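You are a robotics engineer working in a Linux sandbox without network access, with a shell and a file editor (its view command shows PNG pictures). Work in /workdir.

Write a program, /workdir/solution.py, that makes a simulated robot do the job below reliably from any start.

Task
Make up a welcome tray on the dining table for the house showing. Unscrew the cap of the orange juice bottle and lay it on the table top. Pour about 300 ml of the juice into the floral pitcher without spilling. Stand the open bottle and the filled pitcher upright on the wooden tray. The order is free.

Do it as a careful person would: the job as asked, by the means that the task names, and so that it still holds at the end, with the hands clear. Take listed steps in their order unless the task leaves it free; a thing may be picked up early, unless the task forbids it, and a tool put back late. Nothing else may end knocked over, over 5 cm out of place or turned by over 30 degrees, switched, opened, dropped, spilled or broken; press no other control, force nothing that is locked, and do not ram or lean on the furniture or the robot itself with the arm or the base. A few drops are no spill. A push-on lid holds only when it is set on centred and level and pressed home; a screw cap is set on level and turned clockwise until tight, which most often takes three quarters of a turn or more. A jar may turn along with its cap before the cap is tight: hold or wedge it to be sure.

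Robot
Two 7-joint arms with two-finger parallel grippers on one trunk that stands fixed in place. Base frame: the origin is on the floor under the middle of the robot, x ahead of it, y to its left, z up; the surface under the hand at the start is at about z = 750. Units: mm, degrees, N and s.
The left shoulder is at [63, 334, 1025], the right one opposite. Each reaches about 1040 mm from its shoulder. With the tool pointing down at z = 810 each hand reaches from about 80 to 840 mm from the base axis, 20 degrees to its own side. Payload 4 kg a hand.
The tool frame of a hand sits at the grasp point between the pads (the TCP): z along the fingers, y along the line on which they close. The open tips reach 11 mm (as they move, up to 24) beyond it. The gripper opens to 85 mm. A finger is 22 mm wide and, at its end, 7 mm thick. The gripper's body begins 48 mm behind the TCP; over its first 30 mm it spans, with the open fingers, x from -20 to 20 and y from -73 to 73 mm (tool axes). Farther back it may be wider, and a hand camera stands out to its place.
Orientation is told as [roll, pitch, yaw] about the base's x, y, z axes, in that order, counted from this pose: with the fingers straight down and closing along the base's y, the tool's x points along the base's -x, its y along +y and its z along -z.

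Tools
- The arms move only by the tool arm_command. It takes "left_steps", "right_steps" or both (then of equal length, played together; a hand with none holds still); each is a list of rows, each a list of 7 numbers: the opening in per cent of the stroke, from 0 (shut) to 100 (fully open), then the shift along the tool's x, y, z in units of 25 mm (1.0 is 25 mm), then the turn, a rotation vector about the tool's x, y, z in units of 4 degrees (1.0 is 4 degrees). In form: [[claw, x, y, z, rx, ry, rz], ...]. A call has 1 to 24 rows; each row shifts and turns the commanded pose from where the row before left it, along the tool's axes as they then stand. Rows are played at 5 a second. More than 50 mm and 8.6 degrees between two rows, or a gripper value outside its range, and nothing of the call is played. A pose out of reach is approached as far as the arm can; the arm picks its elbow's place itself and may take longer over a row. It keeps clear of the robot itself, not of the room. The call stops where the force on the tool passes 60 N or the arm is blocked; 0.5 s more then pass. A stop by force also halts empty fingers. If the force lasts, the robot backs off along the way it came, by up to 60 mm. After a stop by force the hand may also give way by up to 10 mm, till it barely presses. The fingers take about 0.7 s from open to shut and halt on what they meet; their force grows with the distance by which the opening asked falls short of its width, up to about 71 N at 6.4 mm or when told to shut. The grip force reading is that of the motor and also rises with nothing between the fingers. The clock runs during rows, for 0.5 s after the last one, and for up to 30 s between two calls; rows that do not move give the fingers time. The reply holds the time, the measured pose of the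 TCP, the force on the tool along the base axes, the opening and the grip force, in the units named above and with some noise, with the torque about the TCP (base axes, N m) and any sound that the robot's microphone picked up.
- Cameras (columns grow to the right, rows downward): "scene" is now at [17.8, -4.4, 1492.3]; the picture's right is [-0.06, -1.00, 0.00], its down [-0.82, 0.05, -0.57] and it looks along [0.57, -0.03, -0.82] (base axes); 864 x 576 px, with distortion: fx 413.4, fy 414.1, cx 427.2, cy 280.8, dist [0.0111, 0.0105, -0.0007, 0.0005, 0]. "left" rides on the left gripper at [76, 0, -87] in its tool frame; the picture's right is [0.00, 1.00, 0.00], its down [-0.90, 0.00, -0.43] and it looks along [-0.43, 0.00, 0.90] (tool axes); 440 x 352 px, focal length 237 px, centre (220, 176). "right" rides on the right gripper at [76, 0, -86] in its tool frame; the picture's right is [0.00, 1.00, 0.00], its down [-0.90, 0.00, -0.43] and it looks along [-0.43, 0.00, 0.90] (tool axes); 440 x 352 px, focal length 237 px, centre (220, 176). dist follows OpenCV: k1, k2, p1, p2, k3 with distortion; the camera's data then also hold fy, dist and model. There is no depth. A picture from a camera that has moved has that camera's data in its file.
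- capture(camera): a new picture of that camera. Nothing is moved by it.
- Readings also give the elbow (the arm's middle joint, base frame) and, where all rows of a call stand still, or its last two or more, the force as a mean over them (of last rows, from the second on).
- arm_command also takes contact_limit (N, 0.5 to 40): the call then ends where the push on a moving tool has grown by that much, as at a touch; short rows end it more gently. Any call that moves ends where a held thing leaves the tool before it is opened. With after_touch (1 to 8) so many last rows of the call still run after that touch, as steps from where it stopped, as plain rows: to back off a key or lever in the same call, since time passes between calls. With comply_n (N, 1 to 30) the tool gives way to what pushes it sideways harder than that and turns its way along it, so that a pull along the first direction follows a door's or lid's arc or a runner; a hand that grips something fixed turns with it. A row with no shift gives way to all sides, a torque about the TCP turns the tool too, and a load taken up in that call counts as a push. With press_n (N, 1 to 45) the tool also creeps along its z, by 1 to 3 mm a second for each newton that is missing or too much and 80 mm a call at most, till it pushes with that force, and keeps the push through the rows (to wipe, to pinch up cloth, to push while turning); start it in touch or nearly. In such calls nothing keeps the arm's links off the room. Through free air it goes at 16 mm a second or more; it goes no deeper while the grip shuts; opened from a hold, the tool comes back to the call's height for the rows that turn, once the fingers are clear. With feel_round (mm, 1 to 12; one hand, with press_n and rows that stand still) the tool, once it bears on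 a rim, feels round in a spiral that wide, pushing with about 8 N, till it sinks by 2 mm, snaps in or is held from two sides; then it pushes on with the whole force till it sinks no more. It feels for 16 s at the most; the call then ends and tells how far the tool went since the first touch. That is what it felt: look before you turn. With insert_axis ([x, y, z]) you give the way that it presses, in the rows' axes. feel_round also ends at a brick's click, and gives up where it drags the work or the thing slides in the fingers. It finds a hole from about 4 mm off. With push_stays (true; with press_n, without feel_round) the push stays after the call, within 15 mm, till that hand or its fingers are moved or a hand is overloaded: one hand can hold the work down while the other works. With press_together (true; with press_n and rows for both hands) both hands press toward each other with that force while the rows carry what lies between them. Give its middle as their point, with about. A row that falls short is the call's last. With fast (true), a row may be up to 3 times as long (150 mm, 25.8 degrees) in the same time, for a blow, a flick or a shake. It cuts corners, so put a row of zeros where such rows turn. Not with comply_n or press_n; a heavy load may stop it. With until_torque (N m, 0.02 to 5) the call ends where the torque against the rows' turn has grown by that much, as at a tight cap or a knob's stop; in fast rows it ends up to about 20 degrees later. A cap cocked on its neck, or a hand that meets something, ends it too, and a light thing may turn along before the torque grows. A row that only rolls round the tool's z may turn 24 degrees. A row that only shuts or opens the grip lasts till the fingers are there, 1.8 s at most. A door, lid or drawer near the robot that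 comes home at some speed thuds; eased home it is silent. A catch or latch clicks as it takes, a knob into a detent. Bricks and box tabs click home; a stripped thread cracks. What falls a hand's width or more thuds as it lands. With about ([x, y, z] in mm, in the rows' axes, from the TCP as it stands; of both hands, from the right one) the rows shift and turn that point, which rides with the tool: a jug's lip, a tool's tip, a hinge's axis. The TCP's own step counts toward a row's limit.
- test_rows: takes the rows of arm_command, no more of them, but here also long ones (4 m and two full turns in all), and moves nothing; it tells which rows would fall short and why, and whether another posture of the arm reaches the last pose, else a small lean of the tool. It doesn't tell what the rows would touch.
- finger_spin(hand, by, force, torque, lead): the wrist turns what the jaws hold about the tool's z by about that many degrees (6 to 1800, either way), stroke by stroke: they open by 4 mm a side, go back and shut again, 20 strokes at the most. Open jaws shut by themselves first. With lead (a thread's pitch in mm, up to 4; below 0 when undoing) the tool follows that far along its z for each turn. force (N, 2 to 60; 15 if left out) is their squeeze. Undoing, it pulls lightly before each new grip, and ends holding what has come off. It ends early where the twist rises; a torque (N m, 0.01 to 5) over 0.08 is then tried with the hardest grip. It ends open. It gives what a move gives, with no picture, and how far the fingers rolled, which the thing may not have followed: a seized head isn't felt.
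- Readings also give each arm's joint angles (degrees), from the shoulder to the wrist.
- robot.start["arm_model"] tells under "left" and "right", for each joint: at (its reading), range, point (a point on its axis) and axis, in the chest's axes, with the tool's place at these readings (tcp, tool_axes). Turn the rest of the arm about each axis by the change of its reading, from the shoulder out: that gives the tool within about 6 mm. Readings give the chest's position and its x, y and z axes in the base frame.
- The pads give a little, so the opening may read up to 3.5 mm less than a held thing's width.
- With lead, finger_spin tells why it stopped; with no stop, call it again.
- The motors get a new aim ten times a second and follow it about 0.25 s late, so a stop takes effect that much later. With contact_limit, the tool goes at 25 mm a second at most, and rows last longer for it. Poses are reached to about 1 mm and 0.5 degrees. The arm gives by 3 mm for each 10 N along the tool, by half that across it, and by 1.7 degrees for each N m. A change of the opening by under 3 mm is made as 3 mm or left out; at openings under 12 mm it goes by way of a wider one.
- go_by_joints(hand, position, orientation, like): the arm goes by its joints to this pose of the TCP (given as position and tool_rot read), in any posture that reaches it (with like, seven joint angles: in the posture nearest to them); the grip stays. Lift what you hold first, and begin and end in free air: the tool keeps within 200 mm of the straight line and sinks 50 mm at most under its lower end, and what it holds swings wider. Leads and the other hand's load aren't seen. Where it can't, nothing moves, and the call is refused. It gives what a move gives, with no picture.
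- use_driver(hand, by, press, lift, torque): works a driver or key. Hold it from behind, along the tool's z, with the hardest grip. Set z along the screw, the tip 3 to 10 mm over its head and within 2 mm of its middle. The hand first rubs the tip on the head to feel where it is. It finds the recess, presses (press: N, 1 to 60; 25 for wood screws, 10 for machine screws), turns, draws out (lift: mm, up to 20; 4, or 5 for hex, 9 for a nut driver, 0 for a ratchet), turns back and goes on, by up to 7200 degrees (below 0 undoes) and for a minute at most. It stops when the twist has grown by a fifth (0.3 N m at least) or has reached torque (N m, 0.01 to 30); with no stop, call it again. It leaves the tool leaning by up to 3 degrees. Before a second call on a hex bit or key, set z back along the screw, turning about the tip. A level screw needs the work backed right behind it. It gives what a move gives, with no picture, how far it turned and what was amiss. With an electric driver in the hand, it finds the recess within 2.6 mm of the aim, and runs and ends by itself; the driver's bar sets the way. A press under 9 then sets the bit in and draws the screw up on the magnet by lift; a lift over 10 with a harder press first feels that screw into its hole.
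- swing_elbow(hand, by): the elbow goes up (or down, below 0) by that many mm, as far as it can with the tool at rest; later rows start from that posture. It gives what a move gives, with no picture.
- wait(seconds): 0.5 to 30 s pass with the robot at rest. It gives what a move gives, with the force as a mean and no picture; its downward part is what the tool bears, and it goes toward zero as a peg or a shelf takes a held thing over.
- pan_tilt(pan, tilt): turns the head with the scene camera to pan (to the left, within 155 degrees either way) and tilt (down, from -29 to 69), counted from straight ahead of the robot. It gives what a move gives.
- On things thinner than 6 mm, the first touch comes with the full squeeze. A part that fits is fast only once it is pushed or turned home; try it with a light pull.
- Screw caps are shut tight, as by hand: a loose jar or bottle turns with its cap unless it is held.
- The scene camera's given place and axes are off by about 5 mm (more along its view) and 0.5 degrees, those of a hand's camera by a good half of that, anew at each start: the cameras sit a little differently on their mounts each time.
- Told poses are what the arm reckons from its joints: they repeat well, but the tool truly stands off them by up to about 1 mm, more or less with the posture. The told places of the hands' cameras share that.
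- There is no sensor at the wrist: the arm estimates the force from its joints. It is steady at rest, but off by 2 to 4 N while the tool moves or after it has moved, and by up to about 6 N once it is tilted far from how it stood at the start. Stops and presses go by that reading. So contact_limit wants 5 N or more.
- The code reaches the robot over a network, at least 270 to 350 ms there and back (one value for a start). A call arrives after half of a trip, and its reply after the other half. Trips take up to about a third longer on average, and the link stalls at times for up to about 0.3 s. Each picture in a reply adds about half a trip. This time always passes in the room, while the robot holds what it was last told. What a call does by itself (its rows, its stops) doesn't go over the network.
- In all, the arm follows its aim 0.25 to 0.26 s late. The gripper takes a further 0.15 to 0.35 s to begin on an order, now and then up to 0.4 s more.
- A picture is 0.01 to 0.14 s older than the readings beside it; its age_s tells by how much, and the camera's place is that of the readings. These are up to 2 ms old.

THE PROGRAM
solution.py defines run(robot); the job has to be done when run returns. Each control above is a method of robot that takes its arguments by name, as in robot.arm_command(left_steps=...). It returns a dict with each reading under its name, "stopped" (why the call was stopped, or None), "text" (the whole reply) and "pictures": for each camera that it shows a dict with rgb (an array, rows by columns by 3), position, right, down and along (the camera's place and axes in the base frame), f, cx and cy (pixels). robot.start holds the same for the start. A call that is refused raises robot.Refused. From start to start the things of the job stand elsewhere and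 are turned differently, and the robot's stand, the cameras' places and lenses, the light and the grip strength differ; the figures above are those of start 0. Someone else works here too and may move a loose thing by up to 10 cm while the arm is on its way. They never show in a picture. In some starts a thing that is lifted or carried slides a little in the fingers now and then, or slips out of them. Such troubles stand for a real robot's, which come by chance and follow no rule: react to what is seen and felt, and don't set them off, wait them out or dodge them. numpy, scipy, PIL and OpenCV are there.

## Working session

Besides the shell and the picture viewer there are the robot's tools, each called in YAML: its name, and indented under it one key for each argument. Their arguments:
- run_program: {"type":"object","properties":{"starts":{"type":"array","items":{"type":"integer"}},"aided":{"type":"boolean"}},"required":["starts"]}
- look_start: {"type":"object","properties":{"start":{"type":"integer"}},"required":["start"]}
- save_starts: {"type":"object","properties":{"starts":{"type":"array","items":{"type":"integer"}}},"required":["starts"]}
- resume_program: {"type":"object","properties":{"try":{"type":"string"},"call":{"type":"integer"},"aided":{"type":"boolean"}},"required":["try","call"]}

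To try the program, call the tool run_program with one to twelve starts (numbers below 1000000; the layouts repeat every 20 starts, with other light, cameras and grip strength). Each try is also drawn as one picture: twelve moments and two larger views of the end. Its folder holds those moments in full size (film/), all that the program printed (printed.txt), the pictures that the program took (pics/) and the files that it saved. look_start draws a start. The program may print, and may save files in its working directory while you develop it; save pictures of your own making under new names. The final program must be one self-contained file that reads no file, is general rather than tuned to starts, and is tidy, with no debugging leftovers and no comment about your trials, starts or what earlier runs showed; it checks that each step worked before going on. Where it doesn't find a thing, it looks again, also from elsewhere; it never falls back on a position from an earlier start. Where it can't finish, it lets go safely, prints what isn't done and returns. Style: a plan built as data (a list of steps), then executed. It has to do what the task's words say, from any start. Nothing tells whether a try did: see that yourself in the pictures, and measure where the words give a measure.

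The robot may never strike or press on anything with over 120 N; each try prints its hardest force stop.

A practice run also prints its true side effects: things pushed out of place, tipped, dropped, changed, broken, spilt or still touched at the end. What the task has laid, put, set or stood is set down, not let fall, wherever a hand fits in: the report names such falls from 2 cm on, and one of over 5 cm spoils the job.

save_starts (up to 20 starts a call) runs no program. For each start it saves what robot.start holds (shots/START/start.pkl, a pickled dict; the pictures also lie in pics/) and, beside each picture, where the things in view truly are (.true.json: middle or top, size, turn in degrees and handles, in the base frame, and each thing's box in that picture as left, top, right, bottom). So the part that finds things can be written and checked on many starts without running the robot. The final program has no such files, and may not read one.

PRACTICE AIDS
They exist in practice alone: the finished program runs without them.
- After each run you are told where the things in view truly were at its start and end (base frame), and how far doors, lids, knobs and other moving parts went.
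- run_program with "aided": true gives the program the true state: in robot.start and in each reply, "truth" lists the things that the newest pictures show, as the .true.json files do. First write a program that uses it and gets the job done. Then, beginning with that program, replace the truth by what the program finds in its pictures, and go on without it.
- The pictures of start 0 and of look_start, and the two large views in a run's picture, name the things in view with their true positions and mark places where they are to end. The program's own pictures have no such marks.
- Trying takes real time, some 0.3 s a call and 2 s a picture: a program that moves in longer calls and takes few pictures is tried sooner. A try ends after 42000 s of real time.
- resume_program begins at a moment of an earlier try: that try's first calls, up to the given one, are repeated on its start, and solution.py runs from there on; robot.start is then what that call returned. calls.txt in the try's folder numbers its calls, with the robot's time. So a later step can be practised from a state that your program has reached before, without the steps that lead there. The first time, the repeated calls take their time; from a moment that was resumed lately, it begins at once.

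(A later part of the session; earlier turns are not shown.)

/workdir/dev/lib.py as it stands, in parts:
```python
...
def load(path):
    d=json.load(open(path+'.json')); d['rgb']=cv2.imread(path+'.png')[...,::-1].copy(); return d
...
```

```bash
cd /workdir; ls -la . dev keep runs 2>/dev/null | head -80; cat dev/p1_base.py
```

```text
.:
total 40
drwxr-xr-x  9 agent agent 4096 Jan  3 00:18 .
drwxr-xr-x 22 root  root  4096 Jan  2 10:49 ..
drwxr-xr-x  3 agent agent 4096 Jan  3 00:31 dev
drwxr-xr-x  3 agent agent 4096 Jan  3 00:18 keep
drwxr-xr-x  2 agent agent 4096 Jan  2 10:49 pics
drwxr-xr-x  7 agent agent 4096 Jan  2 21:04 runs
drwxr-xr-x 22 agent agent 4096 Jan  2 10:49 shots
-rw-r--r--  1 agent agent 1246 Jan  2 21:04 solution.py
drwxr-xr-x  3 agent agent 4096 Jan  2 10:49 start0
drwxr-xr-x  2 agent agent 4096 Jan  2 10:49 v

dev:
total 72
drwxr-xr-x 3 agent agent  4096 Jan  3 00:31 .
drwxr-xr-x 9 agent agent  4096 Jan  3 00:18 ..
drwxr-xr-x 2 agent agent  4096 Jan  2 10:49 __pycache__
-rw-r--r-- 1 agent agent  1483 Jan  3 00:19 elb.py
-rw-r--r-- 1 agent agent   550 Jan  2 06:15 k0.py
-rw-r--r-- 1 agent agent  5155 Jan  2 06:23 lib.py
-rw-r--r-- 1 agent agent  1322 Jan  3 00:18 lv.py
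-rw-r--r-- 1 agent agent   650 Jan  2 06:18 mont.py
-rw-r--r-- 1 agent agent 11991 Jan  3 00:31 p1_base.py
-rw-r--r-- 1 agent agent  9988 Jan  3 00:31 p3_plan.py
-rw-r--r-- 1 agent agent  1491 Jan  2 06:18 rect.py
-rw-r--r-- 1 agent agent   551 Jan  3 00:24 room.py
-rw-r--r-- 1 agent agent  1558 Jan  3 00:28 t1.py

keep:
total 12
drwxr-xr-x 3 agent agent 4096 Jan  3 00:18 .
drwxr-xr-x 9 agent agent 4096 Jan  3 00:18 ..
drwxr-xr-x 2 agent agent 4096 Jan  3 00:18 r006

runs:
total 28
drwxr-xr-x 7 agent agent 4096 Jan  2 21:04 .
drwxr-xr-x 9 agent agent 4096 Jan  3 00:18 ..
drwxr-xr-x 2 agent agent 4096 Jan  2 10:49 002_start0
drwxr-xr-x 2 agent agent 4096 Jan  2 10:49 003_start13
drwxr-xr-x 2 agent agent 4096 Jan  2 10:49 004_start13
drwxr-xr-x 2 agent agent 4096 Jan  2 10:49 005_start13
drwxr-xr-x 4 agent agent 4096 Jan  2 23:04 006_start13
"""Make up a welcome tray: pitcher onto the tray, cap off, 300 ml poured, bottle onto the tray.

Units are mm, degrees, N and ml, in the robot's base frame. A pose is a 4 x 4 matrix. A place is
[x, y, z, yaw] of the middle of a thing's foot; the pitcher's yaw points along its handle.
"""
from collections import namedtuple

import cv2
import numpy as np
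from scipy.spatial.transform import Rotation

# ---------------------------------------------------------------- the things and the robot

TABLE_Z = 750.0
SERVING = 300.0

TRAY_HALF = np.array([230.0, 155.0])
TRAY_WALL, TRAY_FLOOR, TRAY_SIDE, TRAY_END = 11.0, 9.0, 42.0, 62.0

RIM_Z, RIM_RADIUS, RIM_FLARE = 186.0, 63.0, 17.0

MOUTH_Z, MOUTH_RADIUS, LABEL_TOP, BOTTLE_HALF = 233.0, 16.0, 132.0, 37.0
CAP_TOP, CAP_HEIGHT, CAP_RADIUS = 236.0, 15.0, 20.5

# Each thing as upright rounded boxes: middle along its x, half length, half width, rounding, top.
SOLIDS = {
    "tray": [(0, 230, 155, 0, TRAY_SIDE), (224, 6, 155, 0, TRAY_END), (-224, 6, 155, 0, TRAY_END)],
    "pitcher": [(0, 0, 0, 64, RIM_Z), (0, 0, 0, 74, 130), (75, 35, 0, 8, 172), (-52, 0, 0, 31, RIM_Z)],
    "bottle": [(0, 17, 17, 20, 165), (0, 0, 0, 30, 195), (0, 0, 0, 22, CAP_TOP)],
    "cap": [(0, 0, 0, 21, CAP_HEIGHT)],
}
# Each thing as balls (x, y, z, radius), for when it is carried.
BALLS = {
    "pitcher": [(0, 0, 72, 75), (0, 0, 160, 68), (-58, 0, 175, 28), (92, 0, 145, 26), (92, 0, 85, 26)],
    "bottle": [(0, 0, z, 41) for z in (25, 65, 105, 135)] + [(0, 0, 175, 30), (0, 0, 198, 21), (0, 0, 218, 19)],
    "cap": [(0, 0, 8, 21)],
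}
# The hand as balls in the tool frame: body, camera, wrist module, knuckles and fingers.
HAND_BALLS = np.array(
    [(0, 0, -75, 34), (0, 0, -115, 42), (0, 0, -160, 44), (-40, 0, -98, 24), (82, 0, -98, 25)]
    + [(72, y, -148, 27) for y in (-24, 24)]
    + [(0, s * y, z, r) for s in (-1, 1) for y, z, r in ((56, -72, 24), (56, -40, 22), (47, -3, 15))], float)

STROKE = 85.2
UPPER_ARM, FOREARM, WRIST_TO_TCP = 420.8, 314.4, 309.5
JOINT_RESERVE = np.array([[12, 8, 12, 22, 12, 8, 12], [12, 8, 12, 6, 12, 8, 12]], float).T
# The arms stay within this box, clear of the table top, the walls and the chairs.
ROOM = np.array([[-260, -950, TABLE_Z], [1080, 685, 2200]], float)
# The head on its mast and the two arms' columns, as balls.
TRUNK = np.array([(-45, 0, z, 55) for z in range(800, 1500, 100)] + [(0, 0, 1500, 100)]
                 + [(60, y, z, 55) for y in (-330, 330) for z in (790, 870, 950)], float)


class Trouble(Exception):
    """A step did not go as planned."""


# ---------------------------------------------------------------- poses

def turn(axis, degrees):
    """Turn about the x, y or z axis; an array of angles gives an array of poses."""
    angle = np.radians(degrees)
    i, j = {"x": (1, 2), "y": (2, 0), "z": (0, 1)}[axis]
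    pose = np.tile(np.eye(4), np.shape(angle) + (1, 1))
    pose[..., i, i] = pose[..., j, j] = np.cos(angle)
    pose[..., j, i], pose[..., i, j] = np.sin(angle), -np.sin(angle)
    return pose


def shift(x=0.0, y=0.0, z=0.0):
    offset = np.stack(np.broadcast_arrays(x, y, z), -1)
    pose = np.tile(np.eye(4), offset.shape[:-1] + (1, 1))
    pose[..., :3, 3] = offset
    return pose


def standing(place):
    x, y, z, yaw = np.moveaxis(np.asarray(place, float), -1, 0)
    return shift(x, y, z) @ turn("z", yaw)


def place_of(pose):
    yaw = np.degrees(np.arctan2(pose[..., 1, 0], pose[..., 0, 0]))
    return np.concatenate([pose[..., :3, 3], yaw[..., None]], -1)


def aim(heading, dip, roll=0.0):
    """Tool pointing along the heading, dipped below level; with no roll its camera is on top."""
    return turn("z", heading) @ turn("y", 90 + np.asarray(dip)) @ turn("z", 180 + np.asarray(roll))


def apply(pose, points):
    return points @ np.swapaxes(pose[..., :3, :3], -1, -2) + pose[..., None, :3, 3]


def chain(*poses):
    """Waypoints (routes, points, 4, 4) from poses, each single or one a route."""
    return np.stack(np.broadcast_arrays(*[np.reshape(p, (-1, 4, 4)) for p in poses]), 1)


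def rotation_vector(rotation):
    flat = Rotation.from_matrix(rotation.reshape(-1, 3, 3)).as_rotvec(degrees=True)
    return flat.reshape(rotation.shape[:-2] + (3,))


def sweep(waypoints, step, angle, eased=False):
    """The poses along straight moves through the waypoints, without the first one."""
    poses = []
    for k in range(waypoints.shape[1] - 1):
        first, last = waypoints[:, k], waypoints[:, k + 1]
        way = last[:, :3, 3] - first[:, :3, 3]
        spin = rotation_vector(np.swapaxes(first[:, :3, :3], 1, 2) @ last[:, :3, :3])
        count = int(max(length(way).max() / step, length(spin).max() / angle)) + 1
        for share in np.arange(1, count + 1) / count:
            share = share * share * (3 - 2 * share) if eased else share
            pose = first.copy()
            pose[:, :3, :3] = first[:, :3, :3] @ Rotation.from_rotvec(spin * share, degrees=True).as_matrix()
            pose[:, :3, 3] += way * share
            poses.append(pose)
    return np.stack(poses, 1)


def length(vectors):
    return np.sqrt(np.einsum("...i,...i", vectors, vectors))


def unit(vectors):
    return vectors / np.maximum(length(vectors), 1e-9)[..., None]


def wrap(degrees, period=360.0):
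    return (degrees + period / 2) % period - period / 2


def apart(first, second):
    """Level distance between places."""
    return length(np.asarray(first)[..., :2] - np.asarray(second)[..., :2])


def balls_at(pose, balls):
    centres = apply(pose, balls[..., :3])
    return np.concatenate([centres, np.broadcast_to(balls[..., 3:], centres.shape[:-1] + (1,))], -1)


# ---------------------------------------------------------------- kinematics

class Arm:
    """One arm's geometry. All methods work on many postures at once."""

    def __init__(self, name, start):
        model = start["arm_model"][name]
        self.name, self.side = name, 1 if name == "left" else -1
        chest = np.array(start["chest position"], float)
        self.at = np.array(model["at"], float)
        self.points, self.axes = np.array(model["point"]) + chest, unit(np.array(model["axis"], float))
        self.limits = np.array(model["range"]) + JOINT_RESERVE * [1, -1]
        self.tool = shift(*(np.array(model["tcp"]) + chest))
        self.tool[:3, :3] = Rotation.from_matrix(np.transpose(model["tool_axes"])).as_matrix()
        self.shoulder = np.array([*self.points[0, :2], self.points[1, 2]])

    def forward(self, postures):
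        """Tool pose, and a point on each joint's axis with that axis."""
        pose = np.tile(np.eye(4), postures.shape[:-1] + (1, 1))
        angles = np.radians(postures - self.at)[..., None, None]
        points, axes = [], []
        for k, (point, axis) in enumerate(zip(self.points, self.axes)):
            points.append(pose[..., :3, :3] @ point + pose[..., :3, 3])
            axes.append(pose[..., :3, :3] @ axis)
            twist = np.zeros((4, 4))
            twist[:3, :3], twist[:3, 3] = np.cross(np.eye(3), axis), np.cross(point, axis)
            angle = angles[..., k, :, :]
            pose = pose @ (np.eye(4) + np.sin(angle) * twist + (1 - np.cos(angle)) * (twist @ twist))
        return pose @ self.tool, np.stack(points, -2), np.stack(axes, -2)

    def to_wrist(self, poses):
        return poses[..., :3, 3] - WRIST_TO_TCP * poses[..., :3, 2] - self.shoulder

    def in_reach(self, poses):
        distance = length(self.to_wrist(poses))
        return (distance > 275) & (distance < 718)

    def postures(self, poses, swivel, flipped):
        """Postures for the poses, with the elbow swung outward from straight up by the swivel."""
        wrist = self.to_wrist(poses)
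        distance, along = length(wrist)[:, None], unit(wrist)
        up = unit([0, 0, 1] - along * along[:, 2:])
        swivel = np.radians(swivel)[:, None]
        across = up * np.cos(swivel) + self.side * np.cross(up, along) * np.sin(swivel)
        foot = (UPPER_ARM ** 2 - FOREARM ** 2 + distance ** 2) / (2 * distance)
        elbow = along * foot + across * np.sqrt(np.maximum(UPPER_ARM ** 2 - foot ** 2, 1.0))
        frame, angles = np.tile(np.eye(4), (len(poses), 1, 1)), []
        for link, reverse in ((elbow, elbow[:, 0] < -np.abs(elbow[:, 1])), (wrist - elbow, False),
                              (poses[:, :3, 2], flipped)):
            x, y, z = np.einsum("nij,ni->jn", frame[:, :3, :3], unit(link))
            sign = np.where(reverse, -1, 1)
            angles += [np.degrees(np.arctan2(sign * y, sign * x)), sign * np.degrees(np.arccos(z.clip(-1, 1)))]
            frame = frame @ turn("z", angles[-2]) @ turn("y", angles[-1])
        angles.append(wrap(place_of(np.swapaxes(frame, 1, 2) @ poses)[:, 3] + 180))
        side = self.side
        return self.follow(np.stack(angles, 1) * [-side, 1, side, 1, side, 1, side], chain(poses))[:, 0]

    def follow(self, postures, path):
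        """The postures along a path, by the least joint motion, as the robot itself moves."""
        passed = []
        for goal in np.swapaxes(path, 0, 1):
            for _ in range(2):
                pose, points, axes = self.forward(postures)
                jacobian = np.concatenate([np.cross(axes, pose[:, None, :3, 3] - points) / 1000, axes], 2)
                spin = np.cross(pose[:, :3, :3], goal[:, :3, :3], axis=1).sum(2) / 2
                error = np.concatenate([(goal - pose)[:, :3, 3] / 1000, spin], 1)[..., None]
                square = np.swapaxes(jacobian, 1, 2) @ jacobian + 1e-5 * np.eye(6)
                postures = postures + np.degrees(jacobian @ np.linalg.solve(square, error))[..., 0]
            passed.append(postures)
        return np.stack(passed, 1)

    def reserve(self, postures):
        """Degrees left to the nearest joint's working limit."""
        return np.minimum(postures - self.limits[:, 0], self.limits[:, 1] - postures).min(-1)

    def balls(self, postures):
        """The whole arm as balls, from the shoulder to the fingers."""
        pose, points, _ = self.forward(postures)
        joints = [points[..., 1, :], points[..., 3, :], points[..., 5, :], pose[..., :3, 3]]
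        links = [(0, share, 54) for share in np.linspace(0, 1, 7)]
        links += [(1, share, 50) for share in np.linspace(0.2, 1, 5)] + [(2, 0.17, 48), (2, 0.34, 46)]
        centres = np.stack([joints[k] + (joints[k + 1] - joints[k]) * share for k, share, _ in links], -2)
        radii = np.broadcast_to([[radius] for _, _, radius in links], centres.shape[:-1] + (1,))
        return np.concatenate([np.concatenate([centres, radii], -1), balls_at(pose, HAND_BALLS)], -2)


# ---------------------------------------------------------------- clearances

def gap_to_things(balls, places):
    """Least free space between the balls (..., ball, 4) and the things at these places."""
    gap = np.full(balls.shape[:-2], np.inf)
    for name, place in places.items():
        x, y, z = np.moveaxis(apply(np.linalg.inv(standing(place)), balls[..., :3]), -1, 0)
        for middle, half_x, half_y, rounding, top in SOLIDS[name]:
            beside = np.hypot(np.maximum(np.abs(x - middle) - half_x, 0), np.maximum(np.abs(y) - half_y, 0))
            distance = np.hypot(np.maximum(beside - rounding, 0), np.maximum(z - top, 0))
            gap = np.minimum(gap, (distance - balls[..., 3]).min(-1))
    return gap


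def gap_to_room(balls):
    inside = np.minimum(balls[..., :3] - ROOM[0], ROOM[1] - balls[..., :3]).min(-1)
    return (inside - balls[..., 3]).min(-1)


def gap_to_balls(balls, others):
    own, other = balls[..., :3], others[:, :3]
    square = (length(own) ** 2)[..., None] + length(other) ** 2 - 2 * own @ other.T
    return ((np.sqrt(np.maximum(square, 0)) - others[:, 3]).min(-1) - balls[..., 3]).min(-1)


def room_on_tray(tray, points):
    """How far the points lie inside the tray's walls."""
    local = apply(np.linalg.inv(standing(tray)), np.asarray(points, float)[..., None, :3])[..., 0, :2]
    return (TRAY_HALF - TRAY_WALL - np.abs(local)).min(-1)
```

```bash
cd /workdir; cat dev/p3_plan.py; cat dev/lib.py
```

```text
# ---------------------------------------------------------------- planning

CARRY_Z = TABLE_Z + TRAY_END + 28
HOVER = 70.0
SIDE_GRIP = shift(-4, 0, 100) @ aim(0, 12)
SIDE_STANDOFF = 110.0
# Tilt of the bottle; how far its lip then is short of the pitcher's axis and above the rim.
POUR_PATH = np.array([(0, 150, 140), (30, 95, 115), (55, 40, 80), (68, 20, 50), (80, 20, 37), (98, 18, 30)], float)

# A stretch of a route: waypoints, the things to keep clear of, and the balls of a load in the tool frame.
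Leg = namedtuple("Leg", "waypoints places load", defaults=[None])
Route = namedtuple("Route", "hand index posture legs cost")


def without(places, *names):
    return {name: place for name, place in places.items() if name not in names}


def raised(pose, by):
    return shift(z=by) @ pose


def load_balls(name, grips):
    return balls_at(np.linalg.inv(grips), np.array(BALLS[name], float))


def tilted_bottle(pitcher, heading, way, tilt):
    """The bottle's pose on the pouring path; it tips to the hand's right (way 1) or left (way -1)."""
    short, above = (np.interp(tilt, POUR_PATH[:, 0], POUR_PATH[:, k]) for k in (1, 2))
    lip = shift(*pitcher[:3]) @ turn("z", heading - 90 * way) @ shift(-short, 0, RIM_Z + above)
    return lip @ turn("y", tilt) @ shift(-MOUTH_RADIUS, 0, -MOUTH_Z) @ turn("z", 90 * way)


class Planner:
    """Draws many routes for a move and picks the best one that the arm can follow freely."""

    DRAWS = 6000

    def __init__(self, rig):
        self.rig, self.random = rig, np.random.default_rng(1)

    def draw(self, low, high, share=1.0):
        """Even draws; all but the given share of them are zero."""
        return self.random.uniform(low, high, self.DRAWS) * (self.random.random(self.DRAWS) < share)

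    def either(self, *values):
        return self.random.choice(values, self.DRAWS)

    def gaps(self, hand, postures, places, load=None, poses=None):
        balls = self.rig.arms[hand].balls(postures)[..., 4:, :]
        robot = np.concatenate([TRUNK, self.rig.balls("left" if hand == "right" else "right")[4:]])
        gap = np.minimum(np.minimum(gap_to_things(balls, places), gap_to_room(balls)), gap_to_balls(balls, robot) - 10)
        if load is not None:
            balls = balls_at(poses, load)
            gap = np.minimum(gap, np.minimum(gap_to_things(balls, without(places, "tray")), gap_to_balls(balls, robot)))
        return gap

    def choose(self, hand, legs, cost, from_here=False, wrist=(False, True)):
        """The best route, begun in the present posture or in any; None if there is none."""
        arm, count = self.rig.arms[hand], self.DRAWS
        legs = [Leg(np.broadcast_to(way, (count,) + way.shape[1:]), places,
                    None if load is None else np.broadcast_to(load, (count,) + load.shape[-2:]))
                for way, places, load in legs]
        usable = np.isfinite(cost) & np.all([arm.in_reach(leg.waypoints).all(1) for leg in legs], 0)
        order = np.flatnonzero(usable)[np.argsort(cost[usable])][:1800]
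        best = None
        for number, begin in enumerate(range(0, len(order), 150)):
            rows = order[begin:begin + 150]
            if from_here:
                first = np.tile(self.rig.posture(hand), (len(rows), 1))
            else:
                first = arm.postures(legs[0].waypoints[rows, 0], self.draw(-25, 60)[rows], self.either(*wrist)[rows])
            reserve, gap, postures = arm.reserve(first) + 99 * from_here, np.full(len(rows), 99.0), first
            for leg in legs:
                going = (reserve > 0) & (gap > 8)
                rows, first, reserve, gap, postures = (a[going] for a in (rows, first, reserve, gap, postures))
                if len(rows):
                    path = sweep(leg.waypoints[rows], 40, 12)
                    passed = arm.follow(postures, path)
                    load = None if leg.load is None else leg.load[rows, None]
                    gap = np.minimum(gap, self.gaps(hand, passed, leg.places, load, path).min(1))
                    reserve, postures = np.minimum(reserve, arm.reserve(passed).min(1)), passed[:, -1]
            total = cost[rows] + 3 * (1 - reserve / 15).clip(0) ** 2 + 5 * (1 - gap / 50).clip(0) ** 2
            for k in np.flatnonzero((reserve > 0) & (gap > 8)):
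                if best is None or total[k] < best.cost:
                    best = Route(hand, rows[k], first[k], [leg.waypoints[rows[k]] for leg in legs], total[k])
            if best and (number >= 3 or best.cost < cost[order[min(begin + 150, len(order) - 1)]] + 0.3):
                break
        return best

    def passage(self, hand, goal, places):
        """Postures that lead the empty hand to the goal posture, joint by joint."""
        first = self.rig.posture(hand)
        vias = (first + goal) / 2 + self.random.normal(0, 1, (400, 7)) * np.linspace(0, 45, 400)[:, None]
        shares = np.linspace(0, 1, 16)[:, None]
        path = np.concatenate([first + (vias[:, None] - first) * shares, vias[:, None] + (goal - vias[:, None]) * shares], 1)
        gaps = self.gaps(hand, path, places)
        ramp = np.minimum(gaps[0, 0] - 3 + 6 * np.arange(32), gaps[0, -1] - 3 + 6 * np.arange(32)[::-1])
        free = (gaps >= np.minimum(ramp, 50)).all(1) & (self.rig.arms[hand].reserve(vias) > 0)
        if not free.any():
            raise Trouble(f"there is no free way for the {hand} arm")
        return [goal] if free[0] else [vias[np.argmax(free)], goal]

    def carry(self, start, goals):
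        """A thing's poses from its place up, across by a point on or off the line, to just over the goals."""
        top = np.array([*start[:2], max(start[2], CARRY_Z), start[3]])
        over = np.column_stack([goals[:, :2], np.maximum(goals[:, 2], CARRY_Z), start[3] + wrap(goals[:, 3] - start[3])])
        via = (top + over) / 2
        via += self.draw(0, 1, 0.6)[:, None] * self.random.normal(0, 1, via.shape) * [170, 170, 0, 35]
        effort = (apart(top, via) + apart(via, over)) / 600 + np.abs(over[:, 3] - start[3]) / 150
        return chain(*map(standing, (start, top, via, over)), raised(standing(goals), 20)), effort

    def tray_spots(self, tray, radius):
        """Places on the tray's floor with room for the radius."""
        half = TRAY_HALF - TRAY_WALL - radius
        local = np.column_stack([self.draw(-half[0], half[0]), self.draw(-half[1], half[1]), np.full(self.DRAWS, TRAY_FLOOR)])
        return np.column_stack([apply(standing(tray), local), self.draw(-180, 180)])

    def table_spots(self, known, places, radius):
        """Places on the table between points known to be on it; the cost bars those near other things."""
        points = self.random.dirichlet(np.full(len(known), 0.6), self.DRAWS) @ known
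        gap = gap_to_things(np.column_stack([points, np.full((self.DRAWS, 2), [TABLE_Z, radius])])[:, None], places)
        cost = np.where(gap > 30, (1 - gap / 110).clip(0) + (400 - points[:, 0]).clip(0) / 60, np.inf)
        return np.column_stack([points, np.full(self.DRAWS, TABLE_Z), self.draw(-180, 180)]), cost

    def top_grips(self, name):
        """Tool poses in the thing's frame: on the pitcher's rim between handle and spout, or on the bottle's cap."""
        lean = self.draw(0, 32, 0.6)
        if name == "bottle":
            return turn("z", self.draw(-180, 180)) @ shift(z=CAP_TOP) @ aim(0, 90) @ turn("y", lean), lean / 20
        around = self.either(-1, 1) * self.draw(40, 112)
        on_rim = turn("z", around) @ shift(RIM_RADIUS - 2, 0, RIM_Z) @ aim(180, 90 - RIM_FLARE, self.either(-90, 90))
        return on_rim @ turn("y", lean), lean / 20

    def delivery(self, name, start, grips, goals, places):
        """The legs that carry a thing to the goals and draw the hand back, and their effort."""
        poses, effort = self.carry(start, goals)
        end, others = standing(goals) @ grips, without(places, name)
        back = end @ shift(z=-HOVER)
        return [Leg(poses @ np.reshape(grips, (-1, 1, 4, 4)), others, load_balls(name, grips)),
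                Leg(chain(end, back, raised(back, 40)), others)], effort

    def pick_from_above(self, name, goals, cost, places):
        """The best route of either hand that takes the thing from above to one of the goals."""
        routes = []
        for hand in self.rig.arms:
            grips, awkward = self.top_grips(name)
            grasp = standing(places[name]) @ grips
            hover = grasp @ shift(z=-HOVER)
            legs, effort = self.delivery(name, places[name], grips, goals, places)
            approach = Leg(chain(raised(hover, 40), hover, grasp), without(places, name))
            routes.append(self.choose(hand, [approach] + legs, cost + awkward + effort))
        return min(filter(None, routes), key=lambda route: route.cost, default=None)

    def side_approach(self, bottle, places):
        """The leg that brings the level hand to a face of the bottle, and the bottle's place facing that way."""
        start = np.tile(bottle, (self.DRAWS, 1))
        start[:, 3] += self.either(0, 90, 180, 270)
        before = standing(start) @ shift(-SIDE_STANDOFF) @ SIDE_GRIP
        return Leg(chain(raised(before, 190), before, standing(start) @ SIDE_GRIP), without(places, "bottle")), start

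    def pouring(self, start, places):
        """The legs that bring the held bottle beside the pitcher and tip it; their effort; heading and way."""
        heading, way = self.draw(-20, 130), self.either(-1, 1)
        poses = chain(*[tilted_bottle(places["pitcher"], heading, way, tilt) for tilt in POUR_PATH[:, 0]])
        carry, effort = self.carry(start, place_of(poses[:, 0]))
        others, load = without(places, "bottle"), load_balls("bottle", SIDE_GRIP)
        legs = [Leg(carry[:, :4] @ SIDE_GRIP, others, load), Leg(poses @ SIDE_GRIP, others)]
        behind = heading + 90 * way - places["pitcher"][3]
        over_lip = (1 - np.abs(wrap(behind, 180)) / 50).clip(0)
        return legs, effort / 2 + 2 * over_lip, heading, way
import numpy as np, cv2, json, pickle
from scipy.spatial.transform import Rotation as Rot
np.set_printoptions(precision=2,suppress=True,linewidth=160)
R0=np.diag([-1.,1,-1])
def pose(r,h):
    return np.array(r[h+'_position'],float), Rot.from_euler('xyz',r[h+'_tool_rot'],degrees=True).as_matrix()@R0
def frame(z,x):
    z=np.array(z,float);z/=np.linalg.norm(z);x=np.array(x,float);x=x-z*(x@z);x/=np.linalg.norm(x)
    return np.column_stack([x,np.cross(z,x),z])
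def rz(a): return Rot.from_euler('z',a,degrees=True).as_matrix()
def ry(a): return Rot.from_euler('y',a,degrees=True).as_matrix()
def rx(a): return Rot.from_euler('x',a,degrees=True).as_matrix()
def aim(heading,dip,roll=0):
    """tool z along heading, dipped below level; roll 0: camera on top"""
    return rz(heading)@ry(90+dip)@rz(180+roll)
def rpy(R): return [float(v) for v in Rot.from_matrix(R@R0.T).as_euler('xyz',degrees=True)]
def rows(p0,Ra,p1,Rb,claw,step=45,ang=8):
    rv=Rot.from_matrix(Ra.T@Rb).as_rotvec(degrees=True)
    n=max(1,int(np.ceil(max(np.linalg.norm(p1-p0)/step,np.linalg.norm(rv)/ang))))
    out=[];R=Ra
    for i in range(n):
        out.append([claw,*(R.T@(p1-p0)/n/25),*(rv/n/4)]); R=R@Rot.from_rotvec(rv/n,degrees=True).as_matrix()
    return [[float(v) for v in r] for r in out]
class Bot:
    def __init__(s,robot):
        s.robot=robot; s.r=robot.start; s.claw={'left':100,'right':100}; s.truth={}; s.upd(s.r)
    def upd(s,r):
        if 'left_position' in r: s.r=r
        for t in r.get('truth',[]): s.truth[t['name']]=t
        return r
    def pose(s,h): return pose(s.r,h)
    def show(s,h,tag=''):
        r=s.r;print(f"t={r['time']:.1f} {tag} {h} p",r[h+'_position'],'rot',r[h+'_tool_rot'],'F',r.get(h+'_mean force',r[h+'_force']),'T',r[h+'_ft_torque'],'w',r[h+'_grip_width'],r[h+'_grip_force'],'q',r[h+'_joint angles'],'STOP '+str(r['stopped']) if r['stopped'] else '',r.get('sound',''))
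    def go(s,h,p,R=None,step=45,ang=8,**kw):
        p0,Ra=s.pose(h)
        rs=rows(p0,Ra,np.array(p,float),Ra if R is None else R,s.claw[h],step,ang)
        for k in range(0,len(rs),24):
            s.upd(s.robot.arm_command(**{h+'_steps':rs[k:k+24]},**kw))
            if s.r['stopped']: break
        s.show(h,'go')
    def grip(s,h,c):
        s.claw[h]=c; s.upd(s.robot.arm_command(**{h+'_steps':[[c,0,0,0,0,0,0]]})); s.show(h,'grip')
    def joints(s,h,p,R,like=None):
        kw={} if like is None else {'like':[float(v) for v in like]}
        try:
            s.upd(s.robot.go_by_joints(hand=h,position=[float(v) for v in p],orientation=rpy(R),**kw)); s.show(h,'joints')
        except s.robot.Refused as e: print('REFUSED',e)
    def cap(s,c):
        return s.upd(s.robot.capture(camera=c))['pictures'][c]
    def wait(s,t,h='right'):
        s.upd(s.robot.wait(seconds=t)); s.show(h,'wait')
class Cam:
    def __init__(s,d):
        s.p=np.array(d['position'],float); s.R=np.array([d['right'],d['down'],d['along']],float)
        s.f=np.array([d['f'],d.get('fy',d['f'])]); s.c=np.array([d['cx'],d['cy']]); s.k=np.array(d.get('dist',np.zeros(5)),float); s.rgb=d.get('rgb')
    def proj(s,P):
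        q=(np.asarray(P,float)-s.p)@s.R.T; x=q[...,0]/q[...,2]; y=q[...,1]/q[...,2]; r2=x*x+y*y;k=s.k
        g=1+r2*(k[0]+r2*(k[1]+r2*k[4]))
        return np.stack([x*g+2*k[2]*x*y+k[3]*(r2+2*x*x),y*g+k[2]*(r2+2*y*y)+2*k[3]*x*y],-1)*s.f+s.c
    def ray(s,uv):
        uv=np.asarray(uv,float);K=np.array([[s.f[0],0,s.c[0]],[0,s.f[1],s.c[1]],[0,0,1]])
        n=cv2.undistortPoints(uv.reshape(-1,1,2),K,s.k).reshape(uv.shape)
        return np.concatenate([n,np.ones(n.shape[:-1]+(1,))],-1)@s.R
    def on_z(s,uv,z):
        d=s.ray(uv); return s.p+d*((z-s.p[2])/d[...,2:])
def load(path):
    d=json.load(open(path+'.json')); d['rgb']=cv2.imread(path+'.png')[...,::-1].copy(); return d
def ik(h,p,R,psi=0.):
    s=1 if h=='left' else -1
    S=np.array([60,330*s,1025.]);a,b=420.8,314.4
    W=np.array(p,float)-309.5*R[:,2]; d=np.linalg.norm(W-S); n=(W-S)/d
    up=np.array([0,0,1.])-n*n[2]; up/=np.linalg.norm(up); out=np.cross(up,n)*s
    m=(a*a-b*b+d*d)/(2*d); E=S+n*m+np.sqrt(max(a*a-m*m,1))*(up*np.cos(np.radians(psi))+out*np.sin(np.radians(psi)))
    u=(E-S)/a; t1=np.degrees(np.arctan2(u[1],u[0])); t2=np.degrees(np.arccos(u[2]))
    if abs(t1)>120: t1-=180*np.sign(t1); t2=-t2
    A=rz(t1)@ry(t2); f=A.T@(W-E)/np.linalg.norm(W-E); t3=np.degrees(np.arctan2(f[1],f[0])); t4=np.degrees(np.arccos(f[2]))
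    M=(A@rz(t3)@ry(t4)).T@R@rz(180); t5,t6,t7=Rot.from_matrix(M).as_euler('ZYZ',degrees=True)
    return np.array([t1,t2,t3,t4,t5,t6,t7])*(np.array([-1,1,1,1,1,1,1]) if s>0 else np.array([1,1,-1,1,-1,1,-1]))
def hd(a): return np.array([np.cos(np.radians(a)),np.sin(np.radians(a)),0])
UP=np.array([0,0,1.])
def path_rows(p0,Ra,poses,claw):
    out=[]
    for p,R in poses:
        out.append([float(v) for v in [claw,*(Ra.T@(p-p0)/25),*(Rot.from_matrix(Ra.T@R).as_rotvec(degrees=True)/4)]]); p0,Ra=p,R
    return out
def play(b,h,poses,tag='',**kw):
    rs=path_rows(*b.pose(h),poses,b.claw[h])
    for k in range(0,len(rs),24):
        b.upd(b.robot.arm_command(**{h+'_steps':rs[k:k+24]},**kw))
        if b.r['stopped']: break
    b.show(h,tag)
```

```bash
cd /workdir; cat solution.py; cat dev/t1.py; cat dev/rect.py; cat dev/mont.py; cat dev/lv.py; cat shots/0/pics/000_scene.true.json; echo; cat shots/0/pics/000_left.json; ls runs/006_start13 keep/r006; head -50 runs/006_start13/calls.txt
```

```text
import sys; sys.path.insert(0,'/workdir/dev')
from lib import *
def run(robot):
    b=Bot(robot); b.claw={'left':80,'right':0}
    b.wait(0.5); b.cap('right'); b.cap('left')
    def T(n): t=b.truth[n]; print('   TRUTH',{k:v for k,v in t.items() if k not in('box','size')}); return t
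    P=np.array([660,388,759.])-17*hd(54)
    h=55; R1=aim(h,12); side=hd(h-90)   # mouth goes to the hand's right
    def at(th,back=20):
        Q=Rot.from_rotvec(hd(h)*th,degrees=True).as_matrix()
        z=np.interp(th,[0,40,60,75,90],[135,80,55,38,25]); d=np.interp(th,[0,40,60],[130,50,back])
        lip=P+UP*(186+z)-side*d
        return lip-Q@(UP*133+hd(h)*4+side*16),Q@R1
    p,R=at(0); b.go('right',p-hd(h)*200+UP*20,R,step=25,ang=5); b.go('right',p,R,step=25); b.wait(1); b.cap('right'); b.cap('scene')
    th=0
    def tilt(to,rate):
        nonlocal th
        n=int(np.ceil(abs(to-th)/rate)); play(b,'right',[at(t) for t in np.linspace(th,to,n+1)[1:]],f'tilt {to}'); th=to
    for a in (70,75,79,83,87):
        tilt(60,4); tilt(a-5,2); tilt(a,0.4); b.cap('left'); b.wait(6); b.cap('left'); b.cap('right'); T('orange juice bottle')
        tilt(60,2); tilt(0,4); b.wait(2); b.cap('right'); b.cap('left')
    b.cap('scene'); T('orange juice bottle')
import sys,pickle,time; sys.path.insert(0,'/workdir/dev')
from p1_base import *
import lib
np.set_printoptions(precision=1,suppress=True,linewidth=160)
st=pickle.load(open('shots/13/start.pkl','rb'))
for n in ('left','right'):
    a=Arm(n,st)
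    P=chain(shift(500,0,950)@aim(-20,70,90),shift(320,-155,850)@aim(87,12),shift(220,500*a.side,1180)@aim(50*a.side,90))[0]
    for fl in (False,True):
        q=a.postures(P,np.array([0,30.,0]),fl); T,pts,_=a.forward(q); print(n,fl,q,np.abs(T-P).max(),pts[:,3],sep='\n')
q=np.tile(q[:1],(300,1)); t=time.time(); r=a.follow(q,np.tile(P[:1],(300,50,1,1))); print(time.time()-t); t=time.time(); b=a.balls(r); print(b.shape,time.time()-t)
t=time.time(); gap_to_things(b,{'tray':[600,300,750,0],'pitcher':[500,0,750,0],'bottle':[400,-100,750,0]}); print(time.time()-t);t=time.time(); gap_to_balls(b,b[0,0]); print(time.time()-t)
c=lib.Cam(lib.load('shots/0/pics/000_scene')); print('wall',c.on_z(np.array([[197,470.],[213,435],[280,138]]),0))
# volume model
g=np.mgrid[-36:37:1.,-36:37:1.,1.5:233:1.].reshape(3,-1); x,y,z=g
for rr,wall in ((20,0.6),(24,0.6),(17,0.6)):
    half=np.interp(z,[0,8,148,165,200,210,233],[31,37,37,33,18,16.5,16.5])-wall; r=np.interp(z,[0,148,185,233],[rr,rr,30,30]); r=np.minimum(r,half)
    ins=np.hypot(np.maximum(abs(x)-half+r,0),np.maximum(abs(y)-half+r,0))<=r
    th=np.degrees(np.arctan2(233-z[ins],16-x[ins]))
    print(rr,'cap',ins.sum()/1e3,[(l,round((z[ins]<l).sum()/1e3)) for l in (69,96,116,132,150,165)],[(a,round((th>a).sum()/1e3)) for a in (65,70,75,79,83.1,87.1,90,93,96)])
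import sys; sys.path.insert(0,'/workdir/dev')
from lib import *
def rect(d,O,U,V,ur,vr,s=3,grid=20):
    c=Cam(d); u=np.arange(ur[0],ur[1],1/s); v=np.arange(vr[1],vr[0],-1/s)
    P=np.array(O,float)+u[None,:,None]*np.array(U,float)+v[:,None,None]*np.array(V,float)
    uv=c.proj(P).astype(np.float32)-0.5
    im=cv2.remap(d['rgb'][...,::-1].copy(),uv[...,0],uv[...,1],cv2.INTER_CUBIC)
    ov=im.copy()
    for a in range(int(np.ceil(ur[0]/grid))*grid,int(ur[1]),grid):
        x=int((a-ur[0])*s); cv2.line(ov,(x,0),(x,im.shape[0]),(0,0,255),1); cv2.putText(im,str(a),(x+1,12),0,0.38,(0,255,0),1)
    for a in range(int(np.ceil(vr[0]/grid))*grid,int(vr[1]),grid):
        y=int((vr[1]-a)*s); cv2.line(ov,(0,y),(im.shape[1],y),(0,0,255),1); cv2.putText(im,str(a),(1,y-1),0,0.38,(0,255,0),1)
    return cv2.addWeighted(im,0.75,ov,0.25,0)
if __name__=='__main__':
    D='runs/003_start13/pics/'
    a=rect(load(D+'009_right'),[666,-100,750],[1,0,0],[0,0,1],(-110,130),(-10,250))
    b=rect(load(D+'020_right'),[319,-151,750],[1,0,0],[0,0,1],(-60,60),(-10,250))
    c=rect(load(D+'028_right'),[479.6,100,1000],[1,0,0],[0,0,1],(-80,130),(-40,220))
    cv2.imwrite('v/a.png',np.hstack([a,b,c]))
    a=rect(load(D+'040_right'),[666,-100,936],[1,0,0],[0,1,0],(-110,130),(-100,100))
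    b=rect(load(D+'031_right'),[479.6,100,1000],[1,0,0],[0,0,1],(-100,100),(-40,160))
    c=rect(load(D+'034_right'),[479.6,100,1000],[1,0,0],[0,0,1],(-100,100),(-40,160))
    cv2.imwrite('v/b.png',np.hstack([a,b,c]))
import sys,glob,cv2,numpy as np,os
# usage: mont.py out cols scale files...
out,cols,sc=sys.argv[1],int(sys.argv[2]),float(sys.argv[3])
ims=[]
for f in sys.argv[4:]:
    im=cv2.imread(f); im=cv2.resize(im,None,fx=sc,fy=sc,interpolation=cv2.INTER_CUBIC if sc>1 else cv2.INTER_AREA)
    cv2.putText(im,os.path.basename(f)[:-4],(4,16),0,0.55,(0,0,255),2); ims.append(im)
H=max(i.shape[0] for i in ims);W=max(i.shape[1] for i in ims)
ims=[cv2.copyMakeBorder(i,0,H-i.shape[0],0,W-i.shape[1],0) for i in ims]
while len(ims)%cols: ims.append(np.zeros((H,W,3),np.uint8))
cv2.imwrite(out,np.vstack([np.hstack(ims[k:k+cols]) for k in range(0,len(ims),cols)]))
import sys; sys.path.insert(0,'/workdir/dev')
from lib import *
D='keep/r006/'
def rsq(w,r,n=12):
    a=np.concatenate([np.linspace(k*90,k*90+90,n) for k in range(4)]); s=np.repeat([[1,1],[-1,1],[-1,-1],[1,-1]],n,0)
    return s*(w-r)+r*np.stack([np.cos(np.radians(a)),np.sin(np.radians(a))],1)
ims=[]
for n,p,rot,lv in (('077',[317.8,-156.2,979.3],[-0.7,77.8,-93.3],[130,120,110]),('141',[526.6,456,946.8],[-0.6,78.3,-125.5],[130,100,90]),('155',[528.5,455,946.6],[0.8,78.1,-124.5],[130,80,70,60])):
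    d=load(D+n+'_right'); c=Cam(d); R=Rot.from_euler('xyz',rot,degrees=True).as_matrix()@R0
    Bf=R@aim(0,12).T; O=np.array(p)+Bf@[6,0,-102.5]
    im=cv2.resize(d['rgb'][100:330,90:350,::-1],None,fx=2.4,fy=2.4,interpolation=cv2.INTER_CUBIC)
    for z in lv:
        q=rsq(36,17); P=O+np.c_[q,np.full(len(q),z)]@Bf.T
        uv=(c.proj(P)-[90,100])*2.4
        cv2.polylines(im,[np.round(uv*16).astype(np.int32)],True,(0,0,255),1,cv2.LINE_AA,4); cv2.putText(im,str(z),tuple(uv[0].astype(int)),0,0.45,(255,0,0),1)
    ims.append(im)
top=np.hstack(ims); ims=[]
from rect import rect
P=np.array([660,388,759.])-17*hd(54)
for n,z in (('114',3),('142',15),('156',25)):
    ims.append(rect(load(D+n+'_left'),P+UP*z,[1,0,0],[0,1,0],(-104,104),(-104,104)))
cv2.imwrite('v/a.png',np.vstack([top,np.hstack(ims)[:,:top.shape[1]]]))
{"time_s": 0.0, "things": [{"name": "orange juice bottle", "centre": [301.0, -303.0, 866.0], "size": [74.0, 74.0, 233.0], "yaw": 178.0, "tilt": 0, "foot_top_z": [750.0, 983.0], "box": [559, 308, 638, 393]}, {"name": "dining table top", "top": [670.0, -90.0, 750.0], "size": [1084.0, 784.0], "yaw": 90.0}, {"name": "floral pitcher", "centre": [495.0, -317.0, 843.0], "size": [200.0, 146.0, 186.0], "yaw": -105.0, "tilt": 0, "foot_top_z": [750.0, 936.0], "box": [524, 205, 632, 308]}, {"name": "wooden tray", "centre": [545.0, 298.0, 781.0], "size": [460.0, 310.0, 62.0], "yaw": -9.0, "tilt": 0, "foot_top_z": [750.0, 812.0], "handles": [[323.0, 334.0, 806.0], [767.0, 262.0, 806.0]], "box": [144, 190, 365, 396]}, {"name": "lid", "centre": [301.0, -303.0, 979.0], "size": [41.0, 41.0, 15.0], "yaw": 178.0, "tilt": 0, "foot_top_z": [971.0, 986.0], "box": [610, 299, 642, 328]}]}
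{"position": [383.4, 23.5, 1233.9], "right": [-0.0028, 1.0, -0.0015], "down": [0.9025, 0.0032, 0.4306], "along": [0.4306, -0.0002, -0.9026], "f": 237.3, "cx": 220.0, "cy": 176.0, "age_s": 0.032}keep/r006:
077_right.json
077_right.png
078_left.json
078_left.png
084_right.json
084_right.png
085_scene.json
085_scene.png
090_left.json
090_left.png
092_left.json
092_left.png
093_right.json
093_right.png
099_right.json
099_right.png
100_left.json
100_left.png
105_left.json
105_left.png
107_left.json
107_left.png
108_right.json
108_right.png
113_right.json
113_right.png
114_left.json
114_left.png
119_left.json
119_left.png
122_left.json
122_left.png
123_right.json
123_right.png
127_right.json
127_right.png
128_left.json
128_left.png
133_left.json
133_left.png
136_left.json
136_left.png
137_right.json
137_right.png
141_right.json
141_right.png
142_left.json
142_left.png
147_left.json
147_left.png
150_left.json
150_left.png
151_right.json
151_right.png
155_right.json
155_right.png
156_left.json
156_left.png
157_scene.json
157_scene.png

runs/006_start13:
calls.txt
film
film.png
pics
printed.txt
solution.py
1 3.1 s arm_command
2 6.0 s go_by_joints
3 7.8 s arm_command
4 8.1 s capture
5 11.9 s arm_command
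6 12.2 s capture
7 14.1 s arm_command
8 14.5 s capture
9 16.4 s wait
10 18.1 s arm_command
11 19.8 s wait
12 20.1 s capture
13 20.6 s capture
14 22.6 s arm_command
15 27.1 s arm_command
16 28.9 s wait
17 29.2 s capture
18 30.8 s arm_command
19 33.0 s arm_command
20 34.9 s wait
21 35.2 s capture
22 37.7 s arm_command
23 39.3 s arm_command
24 39.6 s capture
25 43.1 s go_by_joints
26 44.7 s arm_command
27 45.0 s capture
28 50.4 s arm_command
29 50.7 s capture
30 52.3 s arm_command
31 53.5 s arm_command
32 55.5 s arm_command
33 55.8 s capture
34 56.3 s capture
35 63.4 s go_by_joints
36 65.0 s arm_command
37 65.3 s capture
38 67.3 s arm_command
39 67.6 s capture
40 95.2 s finger_spin
41 95.6 s capture
42 96.1 s capture
43 97.5 s wait
44 99.3 s arm_command
45 103.2 s arm_command
46 105.2 s arm_command
47 108.5 s arm_command
48 108.8 s capture
49 110.4 s arm_command
50 112.5 s arm_command
```

```bash
cd /workdir; python3 dev/mont.py v/all_scene.png 4 0.5 $(for i in $(seq 0 19); do echo shots/$i/pics/000_scene.png; done); python3 - <<'E'
import pickle
s=pickle.load(open('shots/0/start.pkl','rb'))
print(s.keys()); print(s['pictures'].keys(), s['pictures']['scene'].keys()); print(s['text'])
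E
```

```text
dict_keys(['stopped', 'text', 'time', 'left_position', 'left_tool_rot', 'left_force', 'left_ft_torque', 'left_grip_width', 'left_grip_force', 'left_joint angles', 'left_elbow', 'right_position', 'right_tool_rot', 'right_force', 'right_ft_torque', 'right_grip_width', 'right_grip_force', 'right_joint angles', 'right_elbow', 'chest position', 'chest axes', 'head pan, tilt', 'pictures', 'arm_model'])
dict_keys(['scene', 'right', 'left']) dict_keys(['position', 'right', 'down', 'along', 'f', 'cx', 'cy', 'fy', 'dist', 'model', 'age_s', 'rgb'])
time: 0.0
left_position: [460.0, 25.0, 1146.1]
left_tool_rot: [0.0, 0.0, 0.1]
left_force: [0.0, 0.0, 0.0]
left_ft_torque: [0.0, 0.0, 0.0]
left_grip_width: 85.3
left_grip_force: 0.1
left_joint angles: [37.1, 27.4, -0.2, 52.1, 0.1, 100.4, 142.7]
left_elbow: [217.9, 217.0, 1398.0]
right_position: [296.4, -231.5, 1223.8]
right_tool_rot: [0.0, 0.0, 0.0]
right_force: [0.0, 0.0, 0.0]
right_ft_torque: [0.0, 0.0, 0.0]
right_grip_width: 85.3
right_grip_force: 0.0
right_joint angles: [64.5, -8.8, 33.3, 80.4, 5.0, 107.0, 150.0]
right_elbow: [39.0, -388.2, 1441.2]
chest position: [0.0, 0.1, 1024.9]
chest axes: [[1.0, 0.0, 0.0], [0.0, 1.0, 0.0], [0.0, 0.0, 1.0]]
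head pan, tilt: [-3.4, 55.2]
```

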